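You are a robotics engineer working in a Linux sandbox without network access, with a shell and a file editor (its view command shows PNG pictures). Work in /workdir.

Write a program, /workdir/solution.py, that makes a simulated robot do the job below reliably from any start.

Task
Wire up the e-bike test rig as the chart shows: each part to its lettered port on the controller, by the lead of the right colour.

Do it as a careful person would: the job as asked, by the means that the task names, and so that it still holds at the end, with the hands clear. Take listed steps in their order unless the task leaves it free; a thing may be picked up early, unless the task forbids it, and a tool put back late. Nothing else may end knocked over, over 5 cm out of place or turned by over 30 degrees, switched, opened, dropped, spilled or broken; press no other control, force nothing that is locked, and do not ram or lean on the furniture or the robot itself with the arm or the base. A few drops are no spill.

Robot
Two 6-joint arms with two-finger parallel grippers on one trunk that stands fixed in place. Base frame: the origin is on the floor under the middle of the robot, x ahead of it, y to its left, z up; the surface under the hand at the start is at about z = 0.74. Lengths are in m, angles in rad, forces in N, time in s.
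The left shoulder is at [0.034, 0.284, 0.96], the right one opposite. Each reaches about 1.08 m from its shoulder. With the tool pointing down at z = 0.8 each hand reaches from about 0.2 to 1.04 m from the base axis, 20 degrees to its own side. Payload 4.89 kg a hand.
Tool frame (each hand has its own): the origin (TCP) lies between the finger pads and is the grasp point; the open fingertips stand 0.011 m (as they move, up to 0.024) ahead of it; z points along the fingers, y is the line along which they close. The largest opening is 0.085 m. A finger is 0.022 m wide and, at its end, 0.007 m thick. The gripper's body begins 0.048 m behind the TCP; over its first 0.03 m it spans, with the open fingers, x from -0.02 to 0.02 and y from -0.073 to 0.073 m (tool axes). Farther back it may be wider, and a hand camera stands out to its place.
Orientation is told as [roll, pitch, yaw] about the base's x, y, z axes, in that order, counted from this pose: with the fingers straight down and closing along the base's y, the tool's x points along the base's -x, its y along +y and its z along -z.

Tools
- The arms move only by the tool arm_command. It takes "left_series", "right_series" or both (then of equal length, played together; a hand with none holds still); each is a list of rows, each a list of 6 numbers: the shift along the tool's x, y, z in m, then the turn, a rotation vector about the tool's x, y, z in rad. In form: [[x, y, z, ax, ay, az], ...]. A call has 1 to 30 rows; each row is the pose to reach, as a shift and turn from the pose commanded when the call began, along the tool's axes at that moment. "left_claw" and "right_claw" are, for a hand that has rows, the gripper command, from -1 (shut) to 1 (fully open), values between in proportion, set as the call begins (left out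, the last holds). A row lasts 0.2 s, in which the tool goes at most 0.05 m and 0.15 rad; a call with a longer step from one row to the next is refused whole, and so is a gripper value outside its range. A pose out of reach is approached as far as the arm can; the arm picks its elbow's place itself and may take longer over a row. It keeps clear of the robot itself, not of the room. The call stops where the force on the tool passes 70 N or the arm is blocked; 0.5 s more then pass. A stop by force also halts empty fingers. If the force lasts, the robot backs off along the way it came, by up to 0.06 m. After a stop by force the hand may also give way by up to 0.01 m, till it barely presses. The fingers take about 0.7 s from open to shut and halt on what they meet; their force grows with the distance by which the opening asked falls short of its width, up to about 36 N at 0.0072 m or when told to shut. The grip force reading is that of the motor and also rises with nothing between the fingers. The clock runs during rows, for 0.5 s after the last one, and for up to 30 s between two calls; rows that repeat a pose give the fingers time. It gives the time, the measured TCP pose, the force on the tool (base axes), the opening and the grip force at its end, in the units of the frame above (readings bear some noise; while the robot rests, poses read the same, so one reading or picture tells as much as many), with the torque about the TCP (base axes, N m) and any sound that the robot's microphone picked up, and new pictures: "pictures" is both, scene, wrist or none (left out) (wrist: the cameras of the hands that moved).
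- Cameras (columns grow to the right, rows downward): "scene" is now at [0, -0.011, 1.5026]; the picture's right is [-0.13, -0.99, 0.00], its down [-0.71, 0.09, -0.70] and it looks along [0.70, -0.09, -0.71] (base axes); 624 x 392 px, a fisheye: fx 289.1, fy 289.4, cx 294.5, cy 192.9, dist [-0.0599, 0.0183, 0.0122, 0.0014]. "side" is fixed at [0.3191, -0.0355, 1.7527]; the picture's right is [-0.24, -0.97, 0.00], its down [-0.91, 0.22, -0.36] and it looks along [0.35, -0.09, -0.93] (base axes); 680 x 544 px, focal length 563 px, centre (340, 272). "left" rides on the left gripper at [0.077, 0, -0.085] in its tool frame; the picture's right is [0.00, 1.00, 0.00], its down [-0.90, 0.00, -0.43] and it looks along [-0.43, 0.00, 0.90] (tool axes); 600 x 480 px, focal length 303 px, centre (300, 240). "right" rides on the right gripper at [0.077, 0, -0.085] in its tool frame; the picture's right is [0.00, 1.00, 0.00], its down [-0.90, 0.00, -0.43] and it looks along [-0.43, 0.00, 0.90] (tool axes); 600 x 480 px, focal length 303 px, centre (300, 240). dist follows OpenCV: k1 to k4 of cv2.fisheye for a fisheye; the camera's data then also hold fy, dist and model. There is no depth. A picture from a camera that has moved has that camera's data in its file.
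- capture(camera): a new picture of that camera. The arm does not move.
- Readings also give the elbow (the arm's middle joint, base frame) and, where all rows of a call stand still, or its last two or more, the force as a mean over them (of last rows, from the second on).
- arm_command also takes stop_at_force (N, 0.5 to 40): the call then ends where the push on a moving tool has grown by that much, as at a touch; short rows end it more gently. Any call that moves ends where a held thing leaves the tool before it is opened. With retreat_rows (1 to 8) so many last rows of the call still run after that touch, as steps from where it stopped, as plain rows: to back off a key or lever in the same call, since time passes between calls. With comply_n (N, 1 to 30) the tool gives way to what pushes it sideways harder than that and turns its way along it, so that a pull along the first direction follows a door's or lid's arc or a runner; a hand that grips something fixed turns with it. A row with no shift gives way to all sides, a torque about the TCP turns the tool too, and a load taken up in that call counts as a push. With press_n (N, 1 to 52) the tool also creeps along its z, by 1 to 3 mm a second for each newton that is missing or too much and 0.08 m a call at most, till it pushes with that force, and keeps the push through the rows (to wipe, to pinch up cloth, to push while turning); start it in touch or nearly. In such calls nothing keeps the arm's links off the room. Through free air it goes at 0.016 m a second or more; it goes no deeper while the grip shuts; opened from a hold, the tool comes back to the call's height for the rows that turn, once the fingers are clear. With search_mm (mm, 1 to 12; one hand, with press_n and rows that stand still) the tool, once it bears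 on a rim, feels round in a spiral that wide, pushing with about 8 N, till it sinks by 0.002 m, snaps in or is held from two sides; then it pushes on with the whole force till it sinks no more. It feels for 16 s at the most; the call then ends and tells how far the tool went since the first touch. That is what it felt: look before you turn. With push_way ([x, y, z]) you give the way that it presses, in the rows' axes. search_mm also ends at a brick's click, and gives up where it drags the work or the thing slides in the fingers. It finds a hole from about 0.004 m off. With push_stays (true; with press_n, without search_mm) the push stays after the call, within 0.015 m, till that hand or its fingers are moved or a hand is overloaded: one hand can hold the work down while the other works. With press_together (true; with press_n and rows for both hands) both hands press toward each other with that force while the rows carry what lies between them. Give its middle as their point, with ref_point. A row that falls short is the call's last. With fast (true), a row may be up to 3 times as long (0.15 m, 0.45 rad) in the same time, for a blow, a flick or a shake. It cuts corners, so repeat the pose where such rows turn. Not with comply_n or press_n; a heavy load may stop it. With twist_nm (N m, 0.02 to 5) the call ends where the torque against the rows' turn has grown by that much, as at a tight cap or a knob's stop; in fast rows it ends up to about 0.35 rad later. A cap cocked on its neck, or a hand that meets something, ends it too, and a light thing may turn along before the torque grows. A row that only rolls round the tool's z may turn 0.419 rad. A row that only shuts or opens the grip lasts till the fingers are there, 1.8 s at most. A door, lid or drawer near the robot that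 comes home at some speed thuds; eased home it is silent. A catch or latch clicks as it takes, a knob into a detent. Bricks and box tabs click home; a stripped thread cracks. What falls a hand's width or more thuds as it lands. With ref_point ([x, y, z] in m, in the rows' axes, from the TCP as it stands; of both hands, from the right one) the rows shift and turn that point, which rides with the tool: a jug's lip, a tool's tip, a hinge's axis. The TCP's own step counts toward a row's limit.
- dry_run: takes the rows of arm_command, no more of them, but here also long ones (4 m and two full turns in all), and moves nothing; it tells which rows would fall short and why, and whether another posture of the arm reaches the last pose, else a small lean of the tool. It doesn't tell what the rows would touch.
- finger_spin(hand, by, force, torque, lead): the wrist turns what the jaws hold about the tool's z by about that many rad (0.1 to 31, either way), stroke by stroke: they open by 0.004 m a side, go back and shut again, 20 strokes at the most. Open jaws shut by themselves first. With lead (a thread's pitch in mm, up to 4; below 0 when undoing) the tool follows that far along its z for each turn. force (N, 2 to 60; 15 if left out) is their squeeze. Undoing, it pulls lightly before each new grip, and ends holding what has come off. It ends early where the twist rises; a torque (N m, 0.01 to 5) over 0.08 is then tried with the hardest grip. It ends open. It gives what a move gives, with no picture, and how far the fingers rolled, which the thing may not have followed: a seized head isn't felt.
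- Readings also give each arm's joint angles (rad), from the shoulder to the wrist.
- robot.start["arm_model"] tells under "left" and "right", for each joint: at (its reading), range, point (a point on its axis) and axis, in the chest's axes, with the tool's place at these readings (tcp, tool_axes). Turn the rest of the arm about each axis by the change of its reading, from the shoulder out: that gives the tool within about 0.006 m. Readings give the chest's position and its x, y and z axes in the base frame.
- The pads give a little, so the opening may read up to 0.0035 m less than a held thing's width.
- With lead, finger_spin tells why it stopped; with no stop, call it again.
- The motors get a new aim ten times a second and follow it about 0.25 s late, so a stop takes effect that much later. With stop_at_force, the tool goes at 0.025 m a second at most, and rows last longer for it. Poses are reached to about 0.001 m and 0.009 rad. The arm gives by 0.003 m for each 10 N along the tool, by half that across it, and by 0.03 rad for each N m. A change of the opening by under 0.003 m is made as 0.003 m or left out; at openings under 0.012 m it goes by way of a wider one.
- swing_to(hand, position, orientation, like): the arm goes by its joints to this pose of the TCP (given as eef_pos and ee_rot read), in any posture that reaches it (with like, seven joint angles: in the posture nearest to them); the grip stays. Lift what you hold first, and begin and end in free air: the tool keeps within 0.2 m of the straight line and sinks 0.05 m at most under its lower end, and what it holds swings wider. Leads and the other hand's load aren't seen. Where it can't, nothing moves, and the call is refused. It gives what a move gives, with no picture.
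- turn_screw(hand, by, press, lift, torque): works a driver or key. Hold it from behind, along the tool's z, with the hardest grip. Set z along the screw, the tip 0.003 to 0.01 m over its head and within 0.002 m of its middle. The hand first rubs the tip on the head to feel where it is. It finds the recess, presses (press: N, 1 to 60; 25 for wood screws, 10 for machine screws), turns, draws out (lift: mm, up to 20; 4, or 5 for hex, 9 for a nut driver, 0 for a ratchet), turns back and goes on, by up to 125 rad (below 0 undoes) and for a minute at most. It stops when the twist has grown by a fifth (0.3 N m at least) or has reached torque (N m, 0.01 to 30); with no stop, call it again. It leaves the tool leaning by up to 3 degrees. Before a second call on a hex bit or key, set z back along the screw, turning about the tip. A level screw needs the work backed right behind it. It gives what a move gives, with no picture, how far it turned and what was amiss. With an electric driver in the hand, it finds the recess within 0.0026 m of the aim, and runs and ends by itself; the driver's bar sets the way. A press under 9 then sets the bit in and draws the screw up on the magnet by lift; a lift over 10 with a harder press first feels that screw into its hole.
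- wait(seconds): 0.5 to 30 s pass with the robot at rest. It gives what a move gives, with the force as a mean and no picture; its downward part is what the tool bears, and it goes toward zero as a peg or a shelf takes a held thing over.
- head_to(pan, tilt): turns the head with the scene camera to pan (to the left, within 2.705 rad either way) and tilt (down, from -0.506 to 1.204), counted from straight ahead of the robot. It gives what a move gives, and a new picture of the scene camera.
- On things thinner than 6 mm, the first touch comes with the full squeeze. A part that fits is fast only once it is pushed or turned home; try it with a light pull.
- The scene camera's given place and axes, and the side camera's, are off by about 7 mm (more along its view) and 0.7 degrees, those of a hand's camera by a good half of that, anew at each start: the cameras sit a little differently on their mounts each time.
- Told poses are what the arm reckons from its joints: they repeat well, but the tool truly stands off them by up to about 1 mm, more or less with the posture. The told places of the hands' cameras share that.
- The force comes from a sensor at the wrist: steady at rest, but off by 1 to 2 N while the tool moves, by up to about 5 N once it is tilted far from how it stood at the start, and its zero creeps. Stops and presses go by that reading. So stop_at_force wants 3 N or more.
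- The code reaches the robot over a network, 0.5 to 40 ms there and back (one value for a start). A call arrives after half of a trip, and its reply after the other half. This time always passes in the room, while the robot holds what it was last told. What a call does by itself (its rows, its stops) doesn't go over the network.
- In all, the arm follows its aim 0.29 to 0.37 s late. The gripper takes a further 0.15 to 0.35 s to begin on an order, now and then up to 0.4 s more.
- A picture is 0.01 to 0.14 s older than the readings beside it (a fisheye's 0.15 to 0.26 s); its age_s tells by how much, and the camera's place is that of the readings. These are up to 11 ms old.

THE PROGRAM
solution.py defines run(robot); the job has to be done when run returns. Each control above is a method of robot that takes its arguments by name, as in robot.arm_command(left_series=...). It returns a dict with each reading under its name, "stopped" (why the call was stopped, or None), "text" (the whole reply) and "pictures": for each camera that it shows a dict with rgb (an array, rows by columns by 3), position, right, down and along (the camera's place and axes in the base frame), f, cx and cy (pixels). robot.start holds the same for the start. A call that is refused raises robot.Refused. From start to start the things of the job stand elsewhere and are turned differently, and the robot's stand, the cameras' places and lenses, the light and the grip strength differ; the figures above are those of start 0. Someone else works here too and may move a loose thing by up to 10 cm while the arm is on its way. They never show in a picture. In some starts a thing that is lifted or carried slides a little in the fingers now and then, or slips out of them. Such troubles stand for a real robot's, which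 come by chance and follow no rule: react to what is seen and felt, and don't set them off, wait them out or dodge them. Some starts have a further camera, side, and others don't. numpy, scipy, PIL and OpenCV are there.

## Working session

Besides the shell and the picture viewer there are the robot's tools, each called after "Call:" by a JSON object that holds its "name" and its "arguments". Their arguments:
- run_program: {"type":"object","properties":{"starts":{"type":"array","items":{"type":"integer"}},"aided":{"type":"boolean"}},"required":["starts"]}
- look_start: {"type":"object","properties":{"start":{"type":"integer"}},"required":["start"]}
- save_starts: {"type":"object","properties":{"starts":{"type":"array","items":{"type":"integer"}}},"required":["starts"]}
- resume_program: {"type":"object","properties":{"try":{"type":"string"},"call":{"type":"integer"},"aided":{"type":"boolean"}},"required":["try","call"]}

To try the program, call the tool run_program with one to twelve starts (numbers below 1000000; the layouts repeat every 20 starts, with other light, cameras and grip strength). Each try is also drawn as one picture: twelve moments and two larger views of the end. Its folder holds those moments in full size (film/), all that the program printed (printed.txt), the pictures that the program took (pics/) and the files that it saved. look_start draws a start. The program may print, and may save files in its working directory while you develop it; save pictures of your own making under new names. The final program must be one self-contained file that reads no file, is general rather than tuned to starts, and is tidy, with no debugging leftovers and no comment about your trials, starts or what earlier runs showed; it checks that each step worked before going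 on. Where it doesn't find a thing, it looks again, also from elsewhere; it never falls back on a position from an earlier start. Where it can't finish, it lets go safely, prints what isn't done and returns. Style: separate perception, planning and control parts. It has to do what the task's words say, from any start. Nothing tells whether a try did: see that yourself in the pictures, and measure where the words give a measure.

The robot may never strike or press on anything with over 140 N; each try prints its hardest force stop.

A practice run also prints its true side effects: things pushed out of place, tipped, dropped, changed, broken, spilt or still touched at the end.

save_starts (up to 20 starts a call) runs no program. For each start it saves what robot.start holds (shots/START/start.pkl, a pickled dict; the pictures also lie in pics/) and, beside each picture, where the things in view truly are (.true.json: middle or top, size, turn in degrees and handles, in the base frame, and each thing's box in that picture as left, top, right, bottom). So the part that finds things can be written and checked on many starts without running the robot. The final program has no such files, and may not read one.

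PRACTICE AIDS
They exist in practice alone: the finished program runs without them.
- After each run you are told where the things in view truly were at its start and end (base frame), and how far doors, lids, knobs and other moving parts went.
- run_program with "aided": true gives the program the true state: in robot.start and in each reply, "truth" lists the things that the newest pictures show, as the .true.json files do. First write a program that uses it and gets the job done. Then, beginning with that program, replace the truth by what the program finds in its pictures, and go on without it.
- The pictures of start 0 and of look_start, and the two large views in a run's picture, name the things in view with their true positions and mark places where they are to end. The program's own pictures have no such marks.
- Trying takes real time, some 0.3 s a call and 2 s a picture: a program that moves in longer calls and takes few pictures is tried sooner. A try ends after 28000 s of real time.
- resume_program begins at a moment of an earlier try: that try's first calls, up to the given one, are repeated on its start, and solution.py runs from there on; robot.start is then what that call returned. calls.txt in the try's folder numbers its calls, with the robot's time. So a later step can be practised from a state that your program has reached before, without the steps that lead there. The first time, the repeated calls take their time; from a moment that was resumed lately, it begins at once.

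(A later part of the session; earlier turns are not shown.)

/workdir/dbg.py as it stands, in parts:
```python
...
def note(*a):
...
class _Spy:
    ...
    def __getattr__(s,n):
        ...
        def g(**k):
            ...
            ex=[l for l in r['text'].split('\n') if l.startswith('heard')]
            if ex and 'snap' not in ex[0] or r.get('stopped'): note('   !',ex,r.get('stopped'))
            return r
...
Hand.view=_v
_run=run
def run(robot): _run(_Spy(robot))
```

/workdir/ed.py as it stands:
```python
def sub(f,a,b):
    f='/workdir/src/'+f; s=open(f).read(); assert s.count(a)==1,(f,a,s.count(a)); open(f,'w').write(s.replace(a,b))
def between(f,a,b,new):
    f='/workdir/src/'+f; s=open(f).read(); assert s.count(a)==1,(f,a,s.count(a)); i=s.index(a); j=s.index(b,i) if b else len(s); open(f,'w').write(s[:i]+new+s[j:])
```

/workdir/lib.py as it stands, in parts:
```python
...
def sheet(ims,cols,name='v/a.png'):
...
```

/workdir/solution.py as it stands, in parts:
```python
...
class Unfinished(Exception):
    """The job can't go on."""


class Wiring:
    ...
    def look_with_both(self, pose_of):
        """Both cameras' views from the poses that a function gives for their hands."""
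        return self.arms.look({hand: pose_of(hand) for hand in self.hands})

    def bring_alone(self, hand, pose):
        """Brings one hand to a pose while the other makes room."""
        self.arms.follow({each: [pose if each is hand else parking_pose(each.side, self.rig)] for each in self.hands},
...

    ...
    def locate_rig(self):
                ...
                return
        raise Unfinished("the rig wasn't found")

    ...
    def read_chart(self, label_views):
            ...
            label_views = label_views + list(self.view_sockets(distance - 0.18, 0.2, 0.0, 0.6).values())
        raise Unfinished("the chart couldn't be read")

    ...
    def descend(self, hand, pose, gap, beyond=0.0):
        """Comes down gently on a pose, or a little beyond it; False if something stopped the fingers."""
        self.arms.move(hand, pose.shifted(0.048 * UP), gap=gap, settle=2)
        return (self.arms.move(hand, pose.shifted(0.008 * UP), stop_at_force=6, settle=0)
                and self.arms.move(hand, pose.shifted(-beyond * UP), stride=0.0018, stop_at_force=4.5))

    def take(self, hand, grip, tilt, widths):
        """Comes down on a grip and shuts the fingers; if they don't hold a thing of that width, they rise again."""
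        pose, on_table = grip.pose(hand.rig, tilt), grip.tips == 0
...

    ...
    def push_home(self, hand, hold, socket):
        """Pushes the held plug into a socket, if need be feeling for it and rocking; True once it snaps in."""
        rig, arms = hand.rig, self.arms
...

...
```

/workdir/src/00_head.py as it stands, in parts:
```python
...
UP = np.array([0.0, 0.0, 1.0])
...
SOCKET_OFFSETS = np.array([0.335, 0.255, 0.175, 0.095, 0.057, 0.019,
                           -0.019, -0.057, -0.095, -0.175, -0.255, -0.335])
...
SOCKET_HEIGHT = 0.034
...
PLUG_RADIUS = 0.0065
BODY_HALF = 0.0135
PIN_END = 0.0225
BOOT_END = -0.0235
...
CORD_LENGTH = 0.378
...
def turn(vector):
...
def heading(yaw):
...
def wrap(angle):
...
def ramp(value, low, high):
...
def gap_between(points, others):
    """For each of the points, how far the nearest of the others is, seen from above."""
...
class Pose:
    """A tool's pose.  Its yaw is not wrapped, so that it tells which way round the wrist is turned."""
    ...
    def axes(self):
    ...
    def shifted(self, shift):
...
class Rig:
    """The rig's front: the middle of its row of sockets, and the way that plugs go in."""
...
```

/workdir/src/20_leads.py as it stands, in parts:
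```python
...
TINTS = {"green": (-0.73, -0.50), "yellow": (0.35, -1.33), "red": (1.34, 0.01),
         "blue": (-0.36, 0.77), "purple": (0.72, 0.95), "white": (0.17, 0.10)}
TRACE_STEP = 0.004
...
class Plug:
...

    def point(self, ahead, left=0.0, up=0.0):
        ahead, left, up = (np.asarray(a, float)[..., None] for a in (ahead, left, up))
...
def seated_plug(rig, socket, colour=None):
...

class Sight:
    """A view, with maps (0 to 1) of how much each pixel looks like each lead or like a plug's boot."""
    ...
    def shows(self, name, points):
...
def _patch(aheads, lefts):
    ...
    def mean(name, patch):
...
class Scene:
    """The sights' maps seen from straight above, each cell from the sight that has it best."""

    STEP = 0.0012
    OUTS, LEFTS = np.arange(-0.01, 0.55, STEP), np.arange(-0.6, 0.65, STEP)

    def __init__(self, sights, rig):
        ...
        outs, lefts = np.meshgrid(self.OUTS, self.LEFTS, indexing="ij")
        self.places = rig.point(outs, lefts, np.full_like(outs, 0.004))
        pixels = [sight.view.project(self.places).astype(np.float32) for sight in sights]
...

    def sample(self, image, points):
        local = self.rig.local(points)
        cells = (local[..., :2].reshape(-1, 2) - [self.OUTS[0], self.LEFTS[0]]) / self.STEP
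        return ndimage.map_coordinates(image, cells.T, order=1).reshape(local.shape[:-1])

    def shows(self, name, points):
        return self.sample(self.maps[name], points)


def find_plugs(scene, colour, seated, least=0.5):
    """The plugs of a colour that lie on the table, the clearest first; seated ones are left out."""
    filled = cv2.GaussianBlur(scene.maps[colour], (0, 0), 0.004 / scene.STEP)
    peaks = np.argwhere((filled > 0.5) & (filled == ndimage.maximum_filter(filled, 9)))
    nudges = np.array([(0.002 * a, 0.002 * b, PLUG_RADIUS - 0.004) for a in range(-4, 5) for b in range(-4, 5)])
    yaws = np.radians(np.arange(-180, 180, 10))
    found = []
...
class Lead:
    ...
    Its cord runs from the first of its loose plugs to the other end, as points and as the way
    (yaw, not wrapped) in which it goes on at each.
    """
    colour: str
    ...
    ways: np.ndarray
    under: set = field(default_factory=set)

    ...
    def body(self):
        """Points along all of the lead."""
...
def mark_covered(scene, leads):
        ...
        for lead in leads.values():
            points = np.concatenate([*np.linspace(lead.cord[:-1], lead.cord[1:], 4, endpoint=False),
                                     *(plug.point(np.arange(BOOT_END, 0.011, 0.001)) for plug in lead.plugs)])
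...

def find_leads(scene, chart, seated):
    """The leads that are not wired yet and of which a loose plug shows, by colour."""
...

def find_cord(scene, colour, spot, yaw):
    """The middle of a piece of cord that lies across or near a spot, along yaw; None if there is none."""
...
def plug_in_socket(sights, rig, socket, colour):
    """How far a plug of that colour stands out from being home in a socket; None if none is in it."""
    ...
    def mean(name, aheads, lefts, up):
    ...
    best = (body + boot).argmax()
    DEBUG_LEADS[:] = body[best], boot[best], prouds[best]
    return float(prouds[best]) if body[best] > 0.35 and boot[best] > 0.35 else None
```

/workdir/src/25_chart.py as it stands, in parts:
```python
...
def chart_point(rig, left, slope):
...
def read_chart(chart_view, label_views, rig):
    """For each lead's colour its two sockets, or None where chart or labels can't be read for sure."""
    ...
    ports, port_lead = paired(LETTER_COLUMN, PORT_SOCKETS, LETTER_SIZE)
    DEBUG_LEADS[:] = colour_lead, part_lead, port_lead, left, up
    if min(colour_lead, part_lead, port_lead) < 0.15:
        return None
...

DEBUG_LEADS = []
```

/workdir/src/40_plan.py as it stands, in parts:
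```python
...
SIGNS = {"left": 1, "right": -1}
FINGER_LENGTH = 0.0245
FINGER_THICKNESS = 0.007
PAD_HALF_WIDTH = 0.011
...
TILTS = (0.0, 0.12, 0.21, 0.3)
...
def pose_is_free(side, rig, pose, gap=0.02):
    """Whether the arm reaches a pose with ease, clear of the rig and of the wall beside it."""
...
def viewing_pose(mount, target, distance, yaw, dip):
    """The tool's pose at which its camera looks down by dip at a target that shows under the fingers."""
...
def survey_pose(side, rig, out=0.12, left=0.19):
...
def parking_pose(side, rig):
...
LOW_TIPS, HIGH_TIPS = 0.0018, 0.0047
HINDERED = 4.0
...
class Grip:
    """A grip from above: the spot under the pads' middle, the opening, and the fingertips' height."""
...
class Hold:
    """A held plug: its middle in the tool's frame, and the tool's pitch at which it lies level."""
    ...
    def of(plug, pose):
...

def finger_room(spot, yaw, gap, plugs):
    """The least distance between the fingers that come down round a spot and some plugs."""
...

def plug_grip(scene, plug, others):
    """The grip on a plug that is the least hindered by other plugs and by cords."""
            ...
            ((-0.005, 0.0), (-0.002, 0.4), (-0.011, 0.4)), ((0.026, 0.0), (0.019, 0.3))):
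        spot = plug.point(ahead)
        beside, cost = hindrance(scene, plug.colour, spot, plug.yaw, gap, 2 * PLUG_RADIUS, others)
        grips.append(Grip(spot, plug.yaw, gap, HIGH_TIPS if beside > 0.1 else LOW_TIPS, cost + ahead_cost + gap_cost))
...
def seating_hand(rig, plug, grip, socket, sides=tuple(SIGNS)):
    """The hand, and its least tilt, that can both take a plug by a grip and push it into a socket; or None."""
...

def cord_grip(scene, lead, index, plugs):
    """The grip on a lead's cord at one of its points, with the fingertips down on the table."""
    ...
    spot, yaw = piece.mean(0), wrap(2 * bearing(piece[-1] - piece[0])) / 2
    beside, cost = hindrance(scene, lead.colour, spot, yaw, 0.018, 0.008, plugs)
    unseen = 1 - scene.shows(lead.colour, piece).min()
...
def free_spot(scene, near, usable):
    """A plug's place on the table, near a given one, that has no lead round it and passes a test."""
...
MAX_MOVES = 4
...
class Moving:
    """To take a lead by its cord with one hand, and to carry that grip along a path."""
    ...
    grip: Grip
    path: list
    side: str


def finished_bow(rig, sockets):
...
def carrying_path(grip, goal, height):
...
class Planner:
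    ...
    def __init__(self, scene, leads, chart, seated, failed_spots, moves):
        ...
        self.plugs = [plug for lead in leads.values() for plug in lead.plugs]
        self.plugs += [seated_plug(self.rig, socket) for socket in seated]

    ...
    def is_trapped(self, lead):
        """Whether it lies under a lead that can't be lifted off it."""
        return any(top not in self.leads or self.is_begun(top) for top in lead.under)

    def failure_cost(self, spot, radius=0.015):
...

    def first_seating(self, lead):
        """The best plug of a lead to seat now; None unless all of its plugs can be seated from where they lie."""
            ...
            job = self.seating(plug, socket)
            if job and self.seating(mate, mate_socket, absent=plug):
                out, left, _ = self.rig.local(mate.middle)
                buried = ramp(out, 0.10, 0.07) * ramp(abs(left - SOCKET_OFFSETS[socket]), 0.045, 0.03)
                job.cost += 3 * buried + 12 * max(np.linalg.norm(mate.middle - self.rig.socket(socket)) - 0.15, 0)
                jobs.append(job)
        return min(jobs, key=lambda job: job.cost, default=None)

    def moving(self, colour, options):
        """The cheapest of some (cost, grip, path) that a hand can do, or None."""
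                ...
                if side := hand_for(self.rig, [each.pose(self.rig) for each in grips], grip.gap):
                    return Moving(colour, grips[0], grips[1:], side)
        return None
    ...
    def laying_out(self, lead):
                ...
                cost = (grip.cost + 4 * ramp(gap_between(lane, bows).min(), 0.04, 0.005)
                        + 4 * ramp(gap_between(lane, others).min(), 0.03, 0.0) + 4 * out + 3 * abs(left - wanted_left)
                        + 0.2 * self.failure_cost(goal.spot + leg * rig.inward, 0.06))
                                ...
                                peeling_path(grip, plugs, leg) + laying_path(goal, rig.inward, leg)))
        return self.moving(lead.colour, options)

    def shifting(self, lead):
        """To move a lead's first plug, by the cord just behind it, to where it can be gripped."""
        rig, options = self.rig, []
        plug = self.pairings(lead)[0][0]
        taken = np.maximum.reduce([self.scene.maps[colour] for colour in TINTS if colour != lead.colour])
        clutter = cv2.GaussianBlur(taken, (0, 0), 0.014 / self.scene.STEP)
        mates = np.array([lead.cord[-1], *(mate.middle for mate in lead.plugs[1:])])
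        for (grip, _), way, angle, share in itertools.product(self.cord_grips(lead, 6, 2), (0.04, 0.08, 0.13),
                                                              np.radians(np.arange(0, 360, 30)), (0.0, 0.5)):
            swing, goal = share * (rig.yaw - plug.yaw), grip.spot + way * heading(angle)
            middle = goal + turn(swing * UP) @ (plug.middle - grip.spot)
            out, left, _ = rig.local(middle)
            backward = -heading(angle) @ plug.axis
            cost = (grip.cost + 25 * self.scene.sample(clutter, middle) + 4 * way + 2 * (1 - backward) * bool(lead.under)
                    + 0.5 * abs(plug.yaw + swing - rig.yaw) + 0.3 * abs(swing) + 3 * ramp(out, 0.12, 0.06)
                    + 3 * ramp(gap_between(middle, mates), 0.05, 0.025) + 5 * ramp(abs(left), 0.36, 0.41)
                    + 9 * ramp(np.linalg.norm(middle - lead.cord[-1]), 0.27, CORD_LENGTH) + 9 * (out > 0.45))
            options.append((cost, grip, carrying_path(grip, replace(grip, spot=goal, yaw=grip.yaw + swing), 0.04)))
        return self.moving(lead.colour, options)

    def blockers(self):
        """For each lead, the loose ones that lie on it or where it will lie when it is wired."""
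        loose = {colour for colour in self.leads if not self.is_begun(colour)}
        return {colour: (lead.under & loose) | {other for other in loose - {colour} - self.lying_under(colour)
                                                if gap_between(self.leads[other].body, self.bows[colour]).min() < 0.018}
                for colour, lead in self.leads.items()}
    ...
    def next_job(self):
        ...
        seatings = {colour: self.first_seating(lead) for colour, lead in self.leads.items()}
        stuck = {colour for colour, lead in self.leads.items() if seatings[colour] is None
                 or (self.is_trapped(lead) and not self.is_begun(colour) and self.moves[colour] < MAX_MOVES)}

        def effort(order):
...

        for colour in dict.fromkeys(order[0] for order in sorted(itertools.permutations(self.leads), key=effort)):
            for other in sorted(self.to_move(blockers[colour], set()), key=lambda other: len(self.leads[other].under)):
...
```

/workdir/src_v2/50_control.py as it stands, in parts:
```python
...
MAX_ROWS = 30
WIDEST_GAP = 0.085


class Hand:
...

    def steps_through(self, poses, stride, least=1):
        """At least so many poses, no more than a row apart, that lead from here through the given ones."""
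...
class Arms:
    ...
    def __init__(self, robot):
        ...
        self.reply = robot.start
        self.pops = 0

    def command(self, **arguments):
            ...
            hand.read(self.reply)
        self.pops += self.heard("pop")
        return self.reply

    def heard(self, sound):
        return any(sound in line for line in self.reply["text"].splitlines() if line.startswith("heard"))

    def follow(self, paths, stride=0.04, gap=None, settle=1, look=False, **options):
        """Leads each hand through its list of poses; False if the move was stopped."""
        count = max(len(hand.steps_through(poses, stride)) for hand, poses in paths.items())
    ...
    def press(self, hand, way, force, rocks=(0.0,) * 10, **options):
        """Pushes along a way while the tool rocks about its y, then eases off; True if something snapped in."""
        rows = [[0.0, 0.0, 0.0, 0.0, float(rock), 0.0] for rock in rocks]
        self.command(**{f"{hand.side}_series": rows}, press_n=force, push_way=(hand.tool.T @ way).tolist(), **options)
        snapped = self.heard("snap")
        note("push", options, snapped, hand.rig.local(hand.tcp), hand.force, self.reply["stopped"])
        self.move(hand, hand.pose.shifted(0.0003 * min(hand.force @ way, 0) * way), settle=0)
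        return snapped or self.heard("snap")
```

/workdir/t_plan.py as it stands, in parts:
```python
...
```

```bash
cd /workdir; python - <<'EOF'
from ed import *
sub('25_chart.py','    DEBUG_LEADS[:] = colour_lead, part_lead, port_lead, left, up\n','')
sub('25_chart.py','\nDEBUG_LEADS = []\n\n','\n\n')

f='20_leads.py'
sub(f,'''        return self.sample(self.maps[name], points)
''','''        return self.sample(self.maps[name], points)

    def shows_over(self, name, points, height):
        """Like shows, for things that hang at a height above the points."""
        eyes = np.array([sight.view.eye for sight in self.sights])
        eye = eyes[round(float(self.sample(self.source, points.mean(0))))]
        drop = eye[2] - self.rig.table_z
        return self.shows(name, eye + (points - eye) * (drop - self.LEVEL) / (drop - height))
''')
sub(f,'    STEP = 0.0012\n','    STEP, LEVEL = 0.0012, 0.004\n')
sub(f,'np.full_like(outs, 0.004)','np.full_like(outs, self.LEVEL)')
sub(f,'PLUG_RADIUS - 0.004) for a','PLUG_RADIUS - scene.LEVEL) for a')
sub(f,'''    def sample(self, image, points):
        local = self.rig.local(points)''','''    def sample(self, image, points, order=1):
        local = self.rig.local(points)''')
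sub(f,'cells.T, order=1)','cells.T, order=order)')
sub(f,'''        eyes = np.array([sight.view.eye for sight in self.sights])
        eye = eyes[round(float(self.sample(self.source, points.mean(0))))]
''','''        eye = self.sights[self.sample(self.source, points.mean(0), order=0)].view.eye
''')
sub(f,'''    (yaw, not wrapped) in which it goes on at each.
''','''    (yaw, not wrapped) in which it goes on at each.  For each colour that it lies under, the first
    point at which it does so is noted.
''')
sub(f,'under: set = field(default_factory=set)','under: dict = field(default_factory=dict)')
between(f,'            points = np.concatenate([*np.linspace(lead.cord','def find_leads','''            parts = [plug.point(np.arange(BOOT_END, 0.011, 0.001)) for plug in lead.plugs]
            cord = np.linspace(lead.cord[:-1], lead.cord[1:], 4, endpoint=False, axis=1).reshape(-1, 3)
            points = np.concatenate([parts[0], cord, *parts[1:]])
            foreign = scene.sample(top, points)
            if boots:
                foreign += scene.shows("boot", points) * (gap_between(points, np.array(boots)) < 0.004)
            covered = np.cumsum(ramp(foreign - scene.shows(lead.colour, points), 0.1, 0.5)) > 1.5
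            if colour != lead.colour and covered.any():
                lead.under[colour] = int(np.clip((covered.argmax() - len(parts[0])) // 4, 0, len(lead.cord)))


''')
sub(f,'    DEBUG_LEADS[:] = body[best], boot[best], prouds[best]\n','')
sub(f,'if body[best] > 0.35 and boot[best] > 0.35 else None','if body[best] > 0.4 and boot[best] > 0.3 else None')
sub(f,'''def find_cord(scene''','''def count_missing(leads, chart, seated):
    """How many of the plugs that aren't seated were not found."""
    return 2 * len(chart) - len(seated) - sum(len(lead.plugs) for lead in leads.values())


def find_cord(scene''')
sub(f,'''class Sight:''','''def seated_plugs(rig, chart, seated):
    return [seated_plug(rig, socket, colour) for colour, sockets in chart.items() for socket in sockets if socket in seated]


class Sight:''')
sub(f,'''    def point(self, ahead, left=0.0, up=0.0):''','''    def is_seated(self, rig):
        return self.middle[2] - rig.table_z > SOCKET_HEIGHT / 2

    def point(self, ahead, left=0.0, up=0.0):''')

f='40_plan.py'
between(f,'def finger_room','def plug_grip','''def finger_room(rig, spot, yaw, gap, plugs):
    """The least distance between the fingers that come down round a spot and some plugs.

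    A seated plug counts with the straight length of cord that it holds out behind it.
    """
    room = 1.0
    for plug in plugs:
        seated = plug.is_seated(rig)
        aheads = np.arange(PIN_END - 0.005, BOOT_END + 0.004 - 0.05 * seated, -0.003)
        radii = np.where(np.abs(aheads) < BODY_HALF - 0.001, PLUG_RADIUS, 0.0035)
        spine = plug.point(aheads) - spot
        along = np.abs(spine @ heading(yaw)) - PAD_HALF_WIDTH
        across = np.abs(spine @ heading(yaw + np.pi / 2)) - gap / 2 - FINGER_THICKNESS - 0.008 * seated
        room = min(room, (np.hypot(np.maximum(along, 0), np.maximum(across, 0)) - radii).min())
    return room


def hindrance(scene, colour, spot, yaw, gap, width, span, plugs):
    """How much cord (0 to 1) lies beside a grip on a thing of some width and span, and the grip's cost.

    Fingers can stay above a cord that lies on the table, but not above one that hangs from a socket.
    """
    def area(name, aheads, lefts, heights=(Scene.LEVEL,)):
        ahead, left = _patch(np.arange(*aheads, 0.002), lefts)
        points = spot + ahead[:, None] * heading(yaw) + left[:, None] * heading(yaw + np.pi / 2)
        return max(scene.shows_over(name, points, height).sum() for height in heights) * 3e-6

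    hanging = {plug.colour for plug in plugs if plug.is_seated(scene.rig)}
    heights = {other: (Scene.LEVEL, 0.017, 0.03) if other in hanging - {colour} else (Scene.LEVEL,) for other in TINTS}
    pads, flanks = (-0.013, 0.0131), np.arange(width / 2 + 0.0025, gap / 2 + FINGER_THICKNESS + 0.002, 0.0015)
    beside = ramp(area("lead", pads, [*flanks, *-flanks]), 5e-6, 6e-5)
    caught = sum(area(other, pads, [*flanks, *-flanks], heights[other]) for other in hanging)
    over = sum(area(other, span, np.arange(-0.003, 0.0031, 0.0015), heights[other]) for other in TINTS if other != colour)
    room = finger_room(scene.rig, spot, yaw, gap, plugs)
    return beside, (1.5 * beside + 4 * ramp(caught, 2e-5, 6e-5) + 6 * ramp(over, 1e-5, 3e-5)
                    + ramp(room, 0.003, 0.0) + 6 * ramp(room, -0.001, -0.003))


''')
sub(f,'''        spot = plug.point(ahead)
        beside, cost = hindrance(scene, plug.colour, spot, plug.yaw, gap, 2 * PLUG_RADIUS, others)''','''        spot, span = plug.point(ahead), (BOOT_END - ahead, PIN_END - ahead)
        beside, cost = hindrance(scene, plug.colour, spot, plug.yaw, gap, 2 * PLUG_RADIUS, span, others)''')
sub(f,'0.018, 0.008, plugs)','0.018, 0.008, (-0.013, 0.0131), plugs)')
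sub(f,'self.plugs += [seated_plug(self.rig, socket) for socket in seated]','self.plugs += seated_plugs(self.rig, chart, seated)')
sub(f,'''        return any(top not in self.leads or self.is_begun(top) for top in lead.under)
''','''        last = len(lead.cord) // 2 if self.is_begun(lead.colour) else len(lead.cord)
        return any(index <= last and (top not in self.leads or self.is_begun(top)) for top, index in lead.under.items())
''')
between(f,'''                out, left, _ = self.rig.local(mate.middle)''','''                jobs.append(job)''','''                job.cost += self.burying_risk(mate, socket)
                job.cost += 12 * max(np.linalg.norm(mate.middle - self.rig.socket(socket)) - 0.15, 0)
''')
sub(f,'''            if job and self.seating(mate, mate_socket, absent=plug):
                job.cost += self.burying_risk(mate, socket)
''','''            risky = self.may_be_buried(mate, socket) and not self.moves[lead.colour]
            if job and not risky and self.seating(mate, mate_socket, absent=plug):
''')
sub(f,'''    def first_seating(self, lead):''','''    def may_be_buried(self, plug, mate_socket):
        """Whether its stiff cord may push a plug under a hanging cord when its mate is seated."""
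        out, left, _ = self.rig.local(plug.middle)
        wired = [bow for colour, bow in self.bows.items() if not self.empty_sockets(colour)]
        return ((out < 0.13 and abs(left - SOCKET_OFFSETS[mate_socket]) < 0.035)
                or (out < 0.22 and any(gap_between(plug.middle, bow) < 0.07 for bow in wired)))

    def first_seating(self, lead):''')
sub(f,'+ 4 * out + 3 * abs(left - wanted_left)','+ 8 * abs(out - 0.47) + 3 * abs(left - wanted_left)')
between(f,'    def shifting(self','    def blockers(self','''    def shifting(self, lead):
        """To move a lead's first plug, by the cord behind it, to where it can be gripped."""
        rig, options = self.rig, []
        plug = self.pairings(lead)[0][0]
        covered = min((index for index in lead.under.values() if index < len(lead.cord) // 2), default=0)
        wanted_way = 0.05 + 0.025 * self.moves[lead.colour] + covered * TRACE_STEP
        taken = np.maximum.reduce([self.scene.maps[colour] for colour in TINTS if colour != lead.colour])
        clutter = cv2.GaussianBlur(taken, (0, 0), 0.018 / self.scene.STEP)
        mates = np.array([lead.cord[-1], *(mate.middle for mate in lead.plugs[1:])])
        for (grip, index), way, angle, share in itertools.product(
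                self.cord_grips(lead, covered + 7, 3), (0.05, 0.08, 0.12, 0.17), np.radians(range(0, 360, 30)), (0.0, 0.5)):
            swing, goal = share * (rig.yaw - plug.yaw), grip.spot + way * heading(angle)
            middle = goal + turn(swing * UP) @ (plug.middle - grip.spot)
            out, left, _ = rig.local(middle)
            slack = (len(lead.cord) - index) * TRACE_STEP - np.linalg.norm(goal - lead.cord[-1])
            cost = (grip.cost + 30 * self.scene.sample(clutter, np.array([middle, goal + 1.4 * (middle - goal)])).max()
                    + 8 * abs(way - wanted_way) + (1 + 2 * bool(lead.under)) * (1 - np.cos(angle - lead.ways[index]))
                    + 0.5 * abs(plug.yaw + swing - rig.yaw) + 0.3 * abs(swing) + 3 * ramp(out, 0.13, 0.06)
                    + 3 * ramp(gap_between(middle, mates), 0.05, 0.025) + 5 * ramp(abs(left), 0.36, 0.41)
                    + 12 * ramp(slack, 0.06, 0.0) + 9 * (rig.local(goal)[0] > 0.48))
            goal = replace(grip, spot=goal, yaw=grip.yaw + swing)
            options.append((cost, grip, carrying_path(grip, goal, 0.012 if lead.under else 0.04)))
        return self.moving(lead.colour, options)

''')
sub(f,'(lead.under & loose)','(lead.under.keys() & loose)')
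sub(f,'''        stuck = {colour for colour, lead in self.leads.items() if seatings[colour] is None
                 or (self.is_trapped(lead) and not self.is_begun(colour) and self.moves[colour] < MAX_MOVES)}
''','''        stuck = {colour for colour, lead in self.leads.items()
                 if seatings[colour] is None or (self.is_trapped(lead) and self.moves[colour] < MAX_MOVES)}
''')

f='50_control.py'
sub(f,'        note("push", options, snapped, hand.rig.local(hand.tcp), hand.force, self.reply["stopped"])\n','')
sub(f,'''    def steps_through(self''','''    def is_at(self, pose, tolerance):
        return np.linalg.norm(self.tcp - pose.place) < tolerance and abs(self.pose.yaw - pose.yaw) < 0.05

    def holds_plug(self):
        return PLUG_WIDTHS[0] < self.gap < PLUG_WIDTHS[1]

    def steps_through(self''')
sub(f,'WIDEST_GAP = 0.085\n','WIDEST_GAP = 0.085\nPLUG_WIDTHS, CORD_WIDTHS = (0.011, 0.0145), (0.001, 0.0065)\n')
sub(f,'''        self.pops += self.heard("pop")
        return self.reply

    def heard(self, sound):
        return any(sound in line for line in self.reply["text"].splitlines() if line.startswith("heard"))
''','''        self.pops += self.heard("pop")
        self.snaps += self.heard("snap")
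        return self.reply

    def heard(self, sound):
        """How often the last command heard a sound."""
        return sum(line.count(sound) for line in self.reply["text"].splitlines() if line.startswith("heard"))
''')
sub(f,'        self.pops = 0\n','        self.pops = self.snaps = 0\n')
between(f,'        rows = [[0.0, 0.0, 0.0, 0.0, float(rock)',None,'''        snaps = self.snaps
        rows = [[0.0, 0.0, 0.0, 0.0, float(rock), 0.0] for rock in rocks]
        self.command(**{f"{hand.side}_series": rows}, press_n=force, push_way=(hand.tool.T @ way).tolist(), **options)
        self.move(hand, hand.pose.shifted(0.0003 * min(hand.force @ way, 0) * way), settle=0)
        return self.snaps > snaps


''')
EOF
cat > src/60_job.py <<'EOF'
# =============================================================================================
# Control: the job
# =============================================================================================

CARRY_HEIGHT = 0.068
CLEAR_HEIGHT = 0.15
PUSH_FORCE = 20
SNAG_FORCE = 6.5
ROCKING = 0.03 * np.array([1, 2, 3, 4, 4, 3, 1, 0, -1, -2, -3, -4, -4, -3, -1, 0])
MAX_ROUNDS = 60

# Where both cameras stop (out from the rig, to their own side) for a survey, and for a second look.
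STATIONS = (((0.11, 0.19), (0.30, 0.19)), ((0.09, 0.13), (0.11, 0.34), (0.24, 0.34), (0.26, 0.13)))


class Unfinished(Exception):
    """The job can't go on."""


class Wiring:
    def __init__(self, robot):
        self.arms = Arms(robot)
        self.hands = list(self.arms.hands.values())
        self.rig = None
        self.chart = {}
        self.seated = set()
        self.sockets_in_doubt = False
        self.failed_spots = []
        self.moves = Counter()

    # --- Looking ---

    def look_with_both(self, pose_of):
        """Both cameras' views from the poses that a function gives for their hands."""
        return self.arms.look({hand: pose_of(hand) for hand in self.hands})

    def bring_alone(self, hand, pose):
        """Brings one hand to a pose while the other makes room."""
        self.arms.follow({each: [pose if each is hand else parking_pose(each.side, self.rig)] for each in self.hands},
                         gap=WIDEST_GAP, settle=0)

    def look_with_one(self, hand, pose):
        self.bring_alone(hand, pose)
        return self.arms.look({hand: pose})[hand]

    def socket_viewpoint(self, hand, aside, distance, yaw, dip):
        target = self.rig.point(0, aside * SIGNS[hand.side], SOCKET_HEIGHT)
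        return viewing_pose(hand.mount, target, distance, self.rig.yaw + yaw, dip)

    def view_sockets(self, *aim):
        return self.look_with_both(lambda hand: self.socket_viewpoint(hand, *aim))

    def survey(self):
        """The table in front of the rig and the leads on it; takes a second look if a plug is missing."""
        found = []
        for stations in STATIONS:
            scene = Scene([Sight(view, hand.rig) for station in stations for hand, view in
                           self.look_with_both(lambda hand: survey_pose(hand.side, self.rig, *station)).items()], self.rig)
            found.append((scene, find_leads(scene, self.chart, self.seated)))
            if not count_missing(found[-1][1], self.chart, self.seated):
                break
        return min(found, key=lambda pair: count_missing(pair[1], self.chart, self.seated))

    def look_closely(self, hand, grip, tilt=0.0):
        pose = grip.pose(hand.rig, tilt).shifted((CLEAR_HEIGHT - FINGER_LENGTH) * UP)
        return Scene([Sight(self.look_with_one(hand, pose), hand.rig)], hand.rig)

    def look_at_sockets(self):
        """For each socket that shows its plug, how far that stands out."""
        sights = [Sight(view, hand.rig, SOCKET_HEIGHT + PLUG_RADIUS) for aside in (0.26, 0.15)
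                  for hand, view in self.view_sockets(aside, 0.24, 0.0, 1.15).items()]
        prouds = {socket: plug_in_socket(sights, self.rig, socket, colour)
                  for colour, sockets in self.chart.items() for socket in sockets}
        return {socket: proud for socket, proud in prouds.items() if proud is not None}

    # --- Getting to know the room ---

    def locate_rig(self):
        for x, y, z, pitch in ((0.60, 0.17, 0.95, -0.6), (0.66, 0.17, 0.92, -0.5), (0.52, 0.25, 0.98, -0.6)):
            views = self.look_with_both(lambda hand: Pose(np.array([x, y * SIGNS[hand.side] - 0.03, z]), 0.0, pitch))
            self.rig = find_rig(list(views.values()))
            if self.rig:
                return
        raise Unfinished("the rig wasn't found")

    def feel_table(self, hand, scene):
        """The table's height as this hand feels it at a free spot; None if it didn't feel the table."""
        rig = self.rig

        def touching(spot):
            return Grip(spot, rig.yaw, 0.016, 0.0).pose(rig)

        pose = touching(free_spot(scene, rig.point(0.15, 0.2 * SIGNS[hand.side], 0),
                                  lambda spot: pose_is_free(hand.side, rig, touching(spot))))
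        self.bring_alone(hand, pose.shifted(0.12 * UP))
        touched = not self.descend(hand, pose, 0.016, 0.02)
        table_z = hand.tcp[2] - FINGER_LENGTH
        self.arms.move(hand, pose.shifted(CLEAR_HEIGHT * UP))
        return table_z if touched and abs(table_z - rig.table_z) < 0.01 else None

    def calibrate_hand(self, hand, views, table_z):
        """Fits a hand's camera to the sockets, with more views till enough agree; returns all of the views."""
        for aside in (0.0, 0.13, 0.26, -0.13):
            views = views + [self.look_with_one(hand, self.socket_viewpoint(hand, aside, 0.21, 0.0, 0.62))]
            mount, rig, sightings = calibrate(views, self.rig, table_z)
            if sightings >= 17:
                hand.mount, hand.rig = mount, rig
                return [view.with_mount(mount) for view in views]
        raise Unfinished(f"the {hand.side} camera doesn't make out the sockets")

    def learn_chart(self, label_views):
        rig = self.rig
        for hand, distance in zip(self.hands * 3, (0.38, 0.38, 0.34, 0.34, 0.44, 0.44)):
            view = self.look_with_one(hand, viewing_pose(hand.mount, chart_point(rig, 0.0, 0.18), distance, rig.yaw, 0.5))
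            self.chart = read_chart(view, label_views, rig) or {}
            if self.chart:
                return
            label_views = label_views + list(self.view_sockets(2 * distance - 0.56, 0.2, 0.0, 0.6).values())
        raise Unfinished("the chart couldn't be read")

    def prepare(self):
        self.locate_rig()
        pairs = [self.view_sockets(*aim) for aim in ((0.20, 0.25, 0.55, 0.72), (0.21, 0.22, 0.0, 0.62),
                                                     (0.20, 0.25, -0.55, 0.72))]
        pairs.append(self.look_with_both(lambda hand: survey_pose(hand.side, self.rig)))
        scene = Scene([Sight(view, self.rig) for view in pairs[-1].values()], self.rig)
        views = [view for hand in self.hands for view in
                 self.calibrate_hand(hand, [pair[hand] for pair in pairs], self.feel_table(hand, scene))]
        self.rig = Rig(np.mean([hand.rig.middle for hand in self.hands], axis=0),
                       np.mean([hand.rig.yaw for hand in self.hands]))
        self.learn_chart(views)

    # --- Taking and letting go ---

    def descend(self, hand, pose, gap, beyond=0.0):
        """Comes down gently on a pose, or a little beyond it; False if something stopped the fingers."""
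        over = pose.shifted(0.048 * UP)
        self.arms.move(hand, over, gap=gap, settle=2)
        return (hand.is_at(over, 0.005)
                and self.arms.move(hand, pose.shifted(0.008 * UP), stop_at_force=6, settle=0)
                and self.arms.move(hand, pose.shifted(-beyond * UP), stride=0.0018, stop_at_force=4.5))

    def take(self, hand, grip, tilt, widths):
        """Comes down on a grip and shuts the fingers; if they don't hold a thing of that width, they rise again."""
        pose, on_table = grip.pose(hand.rig, tilt), grip.tips == 0
        self.descend(hand, pose, grip.gap, 0.003 * on_table)
        short = hand.tcp[2] - pose.place[2]
        if hand.is_at(pose, 0.005) and short < (0.002 if on_table else max(HIGH_TIPS - grip.tips, 0) + 0.001):
            self.arms.set_gap(hand, 0.0)
            if widths[0] < hand.gap < widths[1]:
                return True
        self.failed_spots.append(grip.spot)
        self.let_go(hand)
        return False

    def let_go(self, hand):
        """Opens the fingers a little, rises clear, and opens them wide so that no cord stays on them."""
        if hand.gap < 0.018:
            self.arms.set_gap(hand, 0.021)
        self.arms.move(hand, hand.pose.shifted(0.045 * UP), stride=0.015, settle=0)
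        rise = max(hand.rig.table_z + CLEAR_HEIGHT - hand.tcp[2], 0)
        self.arms.move(hand, hand.pose.shifted(rise * UP - 0.015 * hand.rig.inward), stride=0.015, gap=WIDEST_GAP, settle=2)

    def lower(self, hand, height):
        """Brings the fingertips straight down to a height over the table, or till they touch something."""
        drop = hand.tcp[2] - FINGER_LENGTH - hand.rig.table_z - height
        if drop > 0:
            self.arms.move(hand, hand.pose.shifted(-drop * UP), stride=0.004, stop_at_force=5)

    # --- Moving a lead out of the way ---

    def move_lead(self, job):
        hand = self.arms.hands[job.side]
        spot = find_cord(self.look_closely(hand, job.grip), job.colour, job.grip.spot, job.grip.yaw)
        if spot is None:
            self.failed_spots.append(job.grip.spot)
        elif self.take(hand, replace(job.grip, spot=spot), 0.0, CORD_WIDTHS):
            self.moves[job.colour] += 1
            guard = {"stop_at_force": SNAG_FORCE} if job.may_snag else {}
            if (not self.arms.move(hand, *(grip.pose(hand.rig) for grip in job.path), stride=0.02, **guard)
                    and hand.gap > CORD_WIDTHS[0]):
                self.lower(hand, 0.01)
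            self.let_go(hand)

    # --- Seating a plug ---

    def pick_up(self, hand, job):
        """Looks at a plug from close by and takes it; returns it and how it is held, or None."""
        rig, scene = hand.rig, self.look_closely(hand, job.grip, job.tilt)
        plugs = [plug for colour, sockets in self.chart.items() if not self.seated.issuperset(sockets)
                 for plug in find_plugs(scene, colour, self.seated & set(sockets), 0.6)[:2]]
        plug = next((plug for plug in plugs if plug.colour == job.plug.colour and plug.axis @ job.plug.axis > 0.85
                     and np.linalg.norm(plug.middle - job.plug.middle) < 0.015), None)
        if plug:
            plug.yaw = job.plug.yaw + wrap(plug.yaw - job.plug.yaw)
            others = [other for other in plugs if other is not plug] + seated_plugs(rig, self.chart, self.seated)
            grip = plug_grip(scene, plug, others)
            _, tilt = seating_hand(rig, plug, grip, job.socket, [hand.side]) or (None, None)
            if grip.cost < HINDERED and tilt is not None:
                return (plug, Hold.of(plug, hand.pose)) if self.take(hand, grip, tilt, PLUG_WIDTHS) else None
        self.failed_spots.append(job.grip.spot)
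        return None

    def carry(self, hand, plug, hold, socket):
        """Brings the held plug in front of a socket; False if it snagged or slipped out."""
        rig, offset = hand.rig, SOCKET_OFFSETS[socket]
        out, left, _ = rig.local(plug.middle)
        return self.arms.move(hand, hold.pose(rig.point(max(out, 0.045), left, CARRY_HEIGHT), plug.yaw),
                              hold.pose(rig.point(0.05, offset, CARRY_HEIGHT), rig.yaw),
                              hold.pose(rig.point(0.04, offset, SOCKET_HEIGHT + 0.004), rig.yaw),
                              stride=0.01, stop_at_force=SNAG_FORCE) and hand.holds_plug()

    def push_home(self, hand, hold, socket):
        """Pushes the held plug into a socket, if need be feeling for it and rocking; True once it snaps in."""
        rig, arms = hand.rig, self.arms
        ready = hold.pose(rig.point(PIN_END + 0.004, SOCKET_OFFSETS[socket], SOCKET_HEIGHT), rig.yaw)
        pin = (hold.middle + ready.axes.T @ rig.inward * 0.019).tolist()
        for search in (0, 7):
            for _ in range(2):
                arms.move(hand, ready, stride=0.01)
            if not (hand.is_at(ready, 0.003) and hand.holds_plug()):
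                break
            if search:
                snapped = arms.press(hand, rig.inward, PUSH_FORCE, (0.0,) * 3, search_mm=search)
            elif snapped := arms.press(hand, rig.inward, PUSH_FORCE):
                return True
            entered = rig.local(hand.tcp + hand.tool @ hold.middle)[0] < PIN_END - 0.003
            if snapped or (entered and arms.press(hand, rig.inward, PUSH_FORCE + 2, ROCKING, ref_point=pin)):
                self.regrip_and_push(hand, socket)
                return True
        return False

    def regrip_and_push(self, hand, socket):
        """Takes a fresh grip on a plug that went in askew, and pushes it straight home."""
        grip, _, tilt = socket_grip(hand.rig, socket, [hand.side])
        self.arms.set_gap(hand, grip.gap)
        self.arms.move(hand, grip.pose(hand.rig, tilt), stride=0.005, stop_at_force=8)
        self.arms.set_gap(hand, 0.0)
        if hand.holds_plug():
            self.arms.press(hand, hand.rig.inward, PUSH_FORCE, (0.0,) * 6)

    def put_down(self, hand, hold, colour, scene):
        """Lays the held plug on a free spot of the table, back from the rig."""
        rig = hand.rig
        mates = [rig.socket(socket) for socket in self.chart[colour] if socket in self.seated]
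        back = hand.pose.shifted(-max(0.06 - rig.local(hand.tcp)[0], 0) * rig.inward)
        spot = free_spot(scene, rig.point(0.18, rig.local(hand.tcp)[1], 0), lambda spot: (
            pose_is_free(hand.side, rig, hold.pose(spot, back.yaw))
            and all(np.linalg.norm(spot - mate) < 0.75 * CORD_LENGTH for mate in mates)))
        over = hold.pose(spot + (CARRY_HEIGHT - PLUG_RADIUS) * UP, back.yaw)
        self.arms.move(hand, back, stride=0.01)
        self.arms.move(hand, back.shifted((over.place - back.place) * UP), over, stride=0.01, stop_at_force=SNAG_FORCE)
        self.lower(hand, HIGH_TIPS)

    def seat(self, job, scene):
        hand = self.arms.hands[job.side]
        taken = self.pick_up(hand, job)
        if taken is None:
            return
        plug, hold = taken
        if self.carry(hand, plug, hold, job.socket) and self.push_home(hand, hold, job.socket):
            self.seated.add(job.socket)
            self.failed_spots.clear()
        else:
            self.sockets_in_doubt = True
            if hand.holds_plug():
                self.put_down(hand, hold, plug.colour, scene)
        self.let_go(hand)

    # --- Checking ---

    def feel_socket(self, socket):
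        """Feels for a plug in a socket, and pushes it home if there is one; True if there is."""
        _, side, tilt = socket_grip(self.rig, socket)
        hand = self.arms.hands[side]
        grip, _, _ = socket_grip(hand.rig, socket)
        self.bring_alone(hand, grip.pose(hand.rig, tilt).shifted(0.1 * UP))
        if not self.take(hand, grip, tilt, PLUG_WIDTHS):
            return False
        self.arms.press(hand, hand.rig.inward, PUSH_FORCE, (0.0,) * 8)
        self.let_go(hand)
        return True

    def check_sockets(self):
        """Looks which plugs are in, and tries by hand those that aren't as expected or may have come loose."""
        prouds = self.look_at_sockets()
        usual = np.median(list(prouds.values())) if len(prouds) > 4 else 0.0
        loosened, self.arms.pops, self.sockets_in_doubt = self.arms.pops, 0, False
        for socket in sorted(self.seated | prouds.keys(), key=lambda socket: -prouds.get(socket, 1.0)):
            if socket not in prouds and loosened > 0:
                self.seated.discard(socket)
                loosened -= 1
            elif loosened > 0 or socket not in self.seated or prouds.get(socket, 1.0) > usual + 0.0012:
                snaps = self.arms.snaps
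                (self.seated.add if self.feel_socket(socket) else self.seated.discard)(socket)
                loosened -= self.arms.snaps - snaps

    def unwired(self):
        return [colour for colour, sockets in self.chart.items() if not self.seated.issuperset(sockets)]

    # --- The whole job ---

    def wire_up(self):
        idle_rounds = 0
        for _ in range(MAX_ROUNDS):
            if self.arms.pops or self.sockets_in_doubt or not self.unwired():
                self.check_sockets()
            if not self.unwired():
                if self.arms.pops:
                    continue
                return
            scene, leads = self.survey()
            job = Planner(scene, leads, self.chart, self.seated, self.failed_spots, self.moves).next_job()
            idle_rounds = 0 if job else idle_rounds + 1
            if isinstance(job, Seating):
                self.seat(job, scene)
            elif job:
                self.move_lead(job)
            elif idle_rounds < 3:
                self.sockets_in_doubt = True
                self.failed_spots.clear()
            else:
                raise Unfinished("no plug is found within reach")
        raise Unfinished("too many attempts")

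    def stand_clear(self):
        """Sets down what a hand still holds, and takes both hands away from the work."""
        for hand in self.hands:
            if hand.rig and hand.gap < 0.03:
                self.lower(hand, HIGH_TIPS)
                self.let_go(hand)
        if self.rig:
            self.arms.follow({hand: [survey_pose(hand.side, self.rig, 0.25, 0.25)] for hand in self.hands}, gap=WIDEST_GAP)


def run(robot):
    wiring = Wiring(robot)
    try:
        wiring.prepare()
        wiring.wire_up()
        print("All leads are wired as the chart shows.")
    except (Unfinished, robot.Refused) as trouble:
        print(f"Stopped: {trouble}. Not wired: {', '.join(wiring.unwired()) if wiring.chart else 'all leads'}.")
    wiring.stand_clear()
EOF
python - <<'EOF'
from ed import *
f='40_plan.py'
sub(f,'def cord_grip(scene','''def socket_grip(rig, socket, sides=tuple(SIGNS)):
    """The grip on a plug that is in a socket, with the hand and the tilt for it."""
    plug = seated_plug(rig, socket)
    grip = Grip(plug.point(-0.007), rig.yaw, 0.021, SOCKET_HEIGHT - 0.005)
    return grip, *(seating_hand(rig, plug, grip, socket, sides) or (sides[0], TILTS[-1]))


def cord_grip(scene''')
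sub(f,'''    path: list
    side: str
''','''    path: list
    side: str
    may_snag: bool
''')
sub(f,'''    def moving(self, colour, options):''','''    def moving(self, lead, options):''')
sub(f,'return Moving(colour, grips[0], grips[1:], side)','return Moving(lead.colour, grips[0], grips[1:], side, self.is_begun(lead.colour) or bool(lead.under))')
s=open('/workdir/src/'+f).read().replace('self.moving(lead.colour, options)','self.moving(lead, options)').replace('key=effort)):','key=effort) if order):'); open('/workdir/src/'+f,'w').write(s)
s=open('/workdir/src/'+f).read()
s=s.replace('''for colour in dict.fromkeys(order[0] for order in sorted(itertools.permutations(self.leads), key=effort) if order):''','''for colour in dict.fromkeys(order[0] for order in sorted(filter(None, itertools.permutations(self.leads)), key=effort)):''')
open('/workdir/src/'+f,'w').write(s)
d=open('/workdir/dbg.py').read()
d=d.replace("if ex and 'snap' not in ex[0] or r.get('stopped')","if ex and ex[0]!='heard: snap' and 'snap' not in ex[0] or r.get('stopped')")
d=d.replace('''_run=run''','''def _after(owner,name,say):
    f=owner[name] if isinstance(owner,dict) else getattr(owner,name)
    def g(*a,**k):
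        r=f(*a,**k); say(r,*a,**k); return r
    if isinstance(owner,dict): owner[name]=g
    else: setattr(owner,name,g)
_G=globals()
_after(_G,'calibrate',lambda r,views,*a: note('cal',(r[0].place-views[0].mount.place)*1000,r[1],r[2],a[1]))
_MARG=[]
_after(_G,'best_pairing',lambda r,*a: _MARG.append(round(float(r[1]),2)))
_after(_G,'read_chart',lambda r,*a: note('chart',r and list(r.values())==[(0,4),(1,3),(2,6),(5,9),(8,10),(7,11)],str(_MARG[-3:])))
_after(_G,'find_leads',lambda r,scene,chart,seated: note('leads',sorted(seated),[(l.colour,l.plugs,l.under) for l in r.values()]) or (count_missing(r,chart,seated) and note('missing',count_missing(r,chart,seated))))
_after(Planner,'next_job',lambda r,s: note('job',r))
_after(Wiring,'take',lambda r,s,h,g,tilt,w: note('take',r,h.side,g,tilt,h.gap))
_after(Wiring,'pick_up',lambda r,s,h,j: note('pick',r and r[0]))
_after(Wiring,'carry',lambda r,s,h,*a: note('carry',bool(r),h.gap,h.force))
_after(Wiring,'push_home',lambda r,s,h,*a: note('home',r))
_after(Wiring,'seat',lambda r,*a: note('result'))
_after(Wiring,'move_lead',lambda r,*a: note('result'))
_after(Wiring,'check_sockets',lambda r,s: note('result checked',sorted(s.seated)))
_after(Wiring,'feel_socket',lambda r,s,k: note('feel',k,r))
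_after(Wiring,'look_at_sockets',lambda r,s: note('sockets',' '.join(f'{k}:{1000*r[k]:.1f}' for k in sorted(r))))
_after(Arms,'press',lambda r,s,h,*a,**k: note('push',list(k),bool(r),h.rig.local(h.tcp)))
_run=run''')
open('/workdir/dbg.py','w').write(d)
EOF
cat > lg.sh <<'EOF'
# compact log: only what is out of the ordinary (all jobs with a third argument)
if [ -n "$3" ]; then J='zzzz'; else J='job (<'; fi
grep -v -e '  view' -e '\] leads' -e 'push \[\] True' -e 'take True' -e 'pick <' -e 'carry True' -e 'home True' -e '\] result$' -e "$J" -e 'chart True' -e '\] cal' $1/log.txt | sed -e 's/stopped in row/stop/; s/the force on the tool changed by as much as was asked.*/FORCE/; s/it sank and bears again.*/SANK/; s/; the commanded pose.*//; s/ g0.018 t0.0[0-9]*//g; s/ t[0-9]* r[0-9]*\]/]/; s/ c[0-9.]*)$/)/; s/grip//g' | grep -v -e '! \[\] stop.*SANK' -e '! \[\] stop [6-9] .*FORCE' | cut -c1-${2:-150}
EOF
sh build.sh; python t_plan.py runs/013_start46 0 1 2 3 4 5;  python t_plan.py runs/013_start42 3 4 5; python t_plan.py runs/013_start51 12 13 14
```

```text
23 move red left grip(0.597 0.072 -89d g0.018 t0.0 c0.08) 10 to grip(0.354 0.090 -90d g0.018 t0.003 c0.08) 1.2 1.0s
36 move yellow left grip(0.541 -0.032 -88d g0.018 t0.0 c0.00) 10 to grip(0.354 -0.030 -90d g0.018 t0.003 c0.00) 1.0 1.0s
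52 move yellow left grip(0.720 0.042 -27d g0.018 t0.0 c0.08) 3 to grip(0.651 0.082 -27d g0.018 t0.003 c0.08) 1.2 0.3s
68 (<green 0.6593 0.2067 -1d s0.97> grip(0.654 0.207 -1d g0.026 t0.0018 c0.00) left 0.0000 4 2.0974) 0.8 0.2s
84 move green left grip(0.659 0.200 -42d g0.018 t0.0 c0.08) 3 to grip(0.619 0.269 -21d g0.018 t0.003 c0.08) 0.8 0.3s
96 move green left grip(0.651 0.229 -56d g0.018 t0.0 c0.08) 3 to grip(0.626 0.273 -29d g0.018 t0.003 c0.08) 1.1 0.3s
65 move yellow left grip(0.663 0.095 -37d g0.018 t0.0 c0.24) 3 to grip(0.594 0.135 -37d g0.018 t0.003 c0.24) 1.1 0.3s
74 move yellow left grip(0.666 0.095 -38d g0.018 t0.0 c0.24) 3 to grip(0.597 0.135 -38d g0.018 t0.003 c0.24) 1.2 0.3s
86 (<yellow 0.6630 0.1186 7d s0.94> grip(0.658 0.118 7d g0.026 t0.0018 c3.80) left 0.2100 1 3.7993) 1.1 0.2s
206 move purple right grip(0.609 -0.304 39d g0.018 t0.0 c0.08) 3 to grip(0.584 -0.347 23d g0.018 t0.003 c0.08) 0.6 0.5s
218 (<purple 0.5611 -0.2899 79d s0.94> grip(0.560 -0.295 79d g0.026 t0.0018 c3.71) right 0.0000 7 3.7149) 0.7 0.2s
234 (<blue 0.5291 -0.0581 -22d s0.90> grip(0.524 -0.056 -22d g0.026 t0.0018 c0.00) right 0.0000 5 1.3950) 0.2 0.1s
```

```bash
cd /workdir; cat > t_cost.py <<'EOF'
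from t_plan import *
import glob
# for every begun lead seen in a survey: grip cost now, and whether the run seated it right away
for d in sys.argv[1:]:
    o=[]
    for c,se,recs in rounds(d):
        begun=[k for k,v in CH.items() if len(se&set(v))==1]
        if not begun: continue
        sc=scene_of(recs[-4:]); 
        for col in begun:
            pl=find_plugs(sc,col,se&set(CH[col]))
            if pl:
                g=plug_grip(sc,pl[0],seated_plugs(sc.rig,CH,se)); o.append(f'c{c}{col[0]}:{g.cost:.1f}')
    print(d[-2:],*o)
EOF
python t_cost.py runs/013_start{42,47,48,49,50,51,52}; python -c "
from t_plan import *
ims=[]
for d,k in (('runs/013_start42',3),('runs/013_start42',5),('runs/013_start51',13)):
    c,se,recs=rounds(d)[k]; ims.append(finish(picture(scene_of(recs)),f'c{c}',1.0)[:300,150:750])
sheet(ims,3)"
```

```text
42 c65y:12.6 c74y:12.8 c86y:3.8 c118r:6.0 c150g:4.8 c195w:0.0 c227p:0.0 c259b:1.1
47 c52r:0.0 c84y:3.0 c116g:0.0 c161b:0.0 c193w:0.0 c225p:2.7
48 c53p:0.0 c85w:0.0 c117b:4.9 c162r:1.0 c194g:0.0 c226y:2.6
49 c52y:0.1 c97g:10.4 c142b:0.0 c181w:0.0 c213r:0.0 c245p:0.0
50 c65b:0.0 c97w:0.0 c129p:6.0 c174r:0.0 c206y:0.0 c238g:0.0
51 c52r:0.0 c84g:0.0 c116y:3.1 c174w:0.0 c206p:10.1 c218p:3.7 c250b:0.0
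52 c52y:0.1 c84g:0.0 c116r:0.0 c161b:0.0 c193w:1.7 c225p:0.0
```

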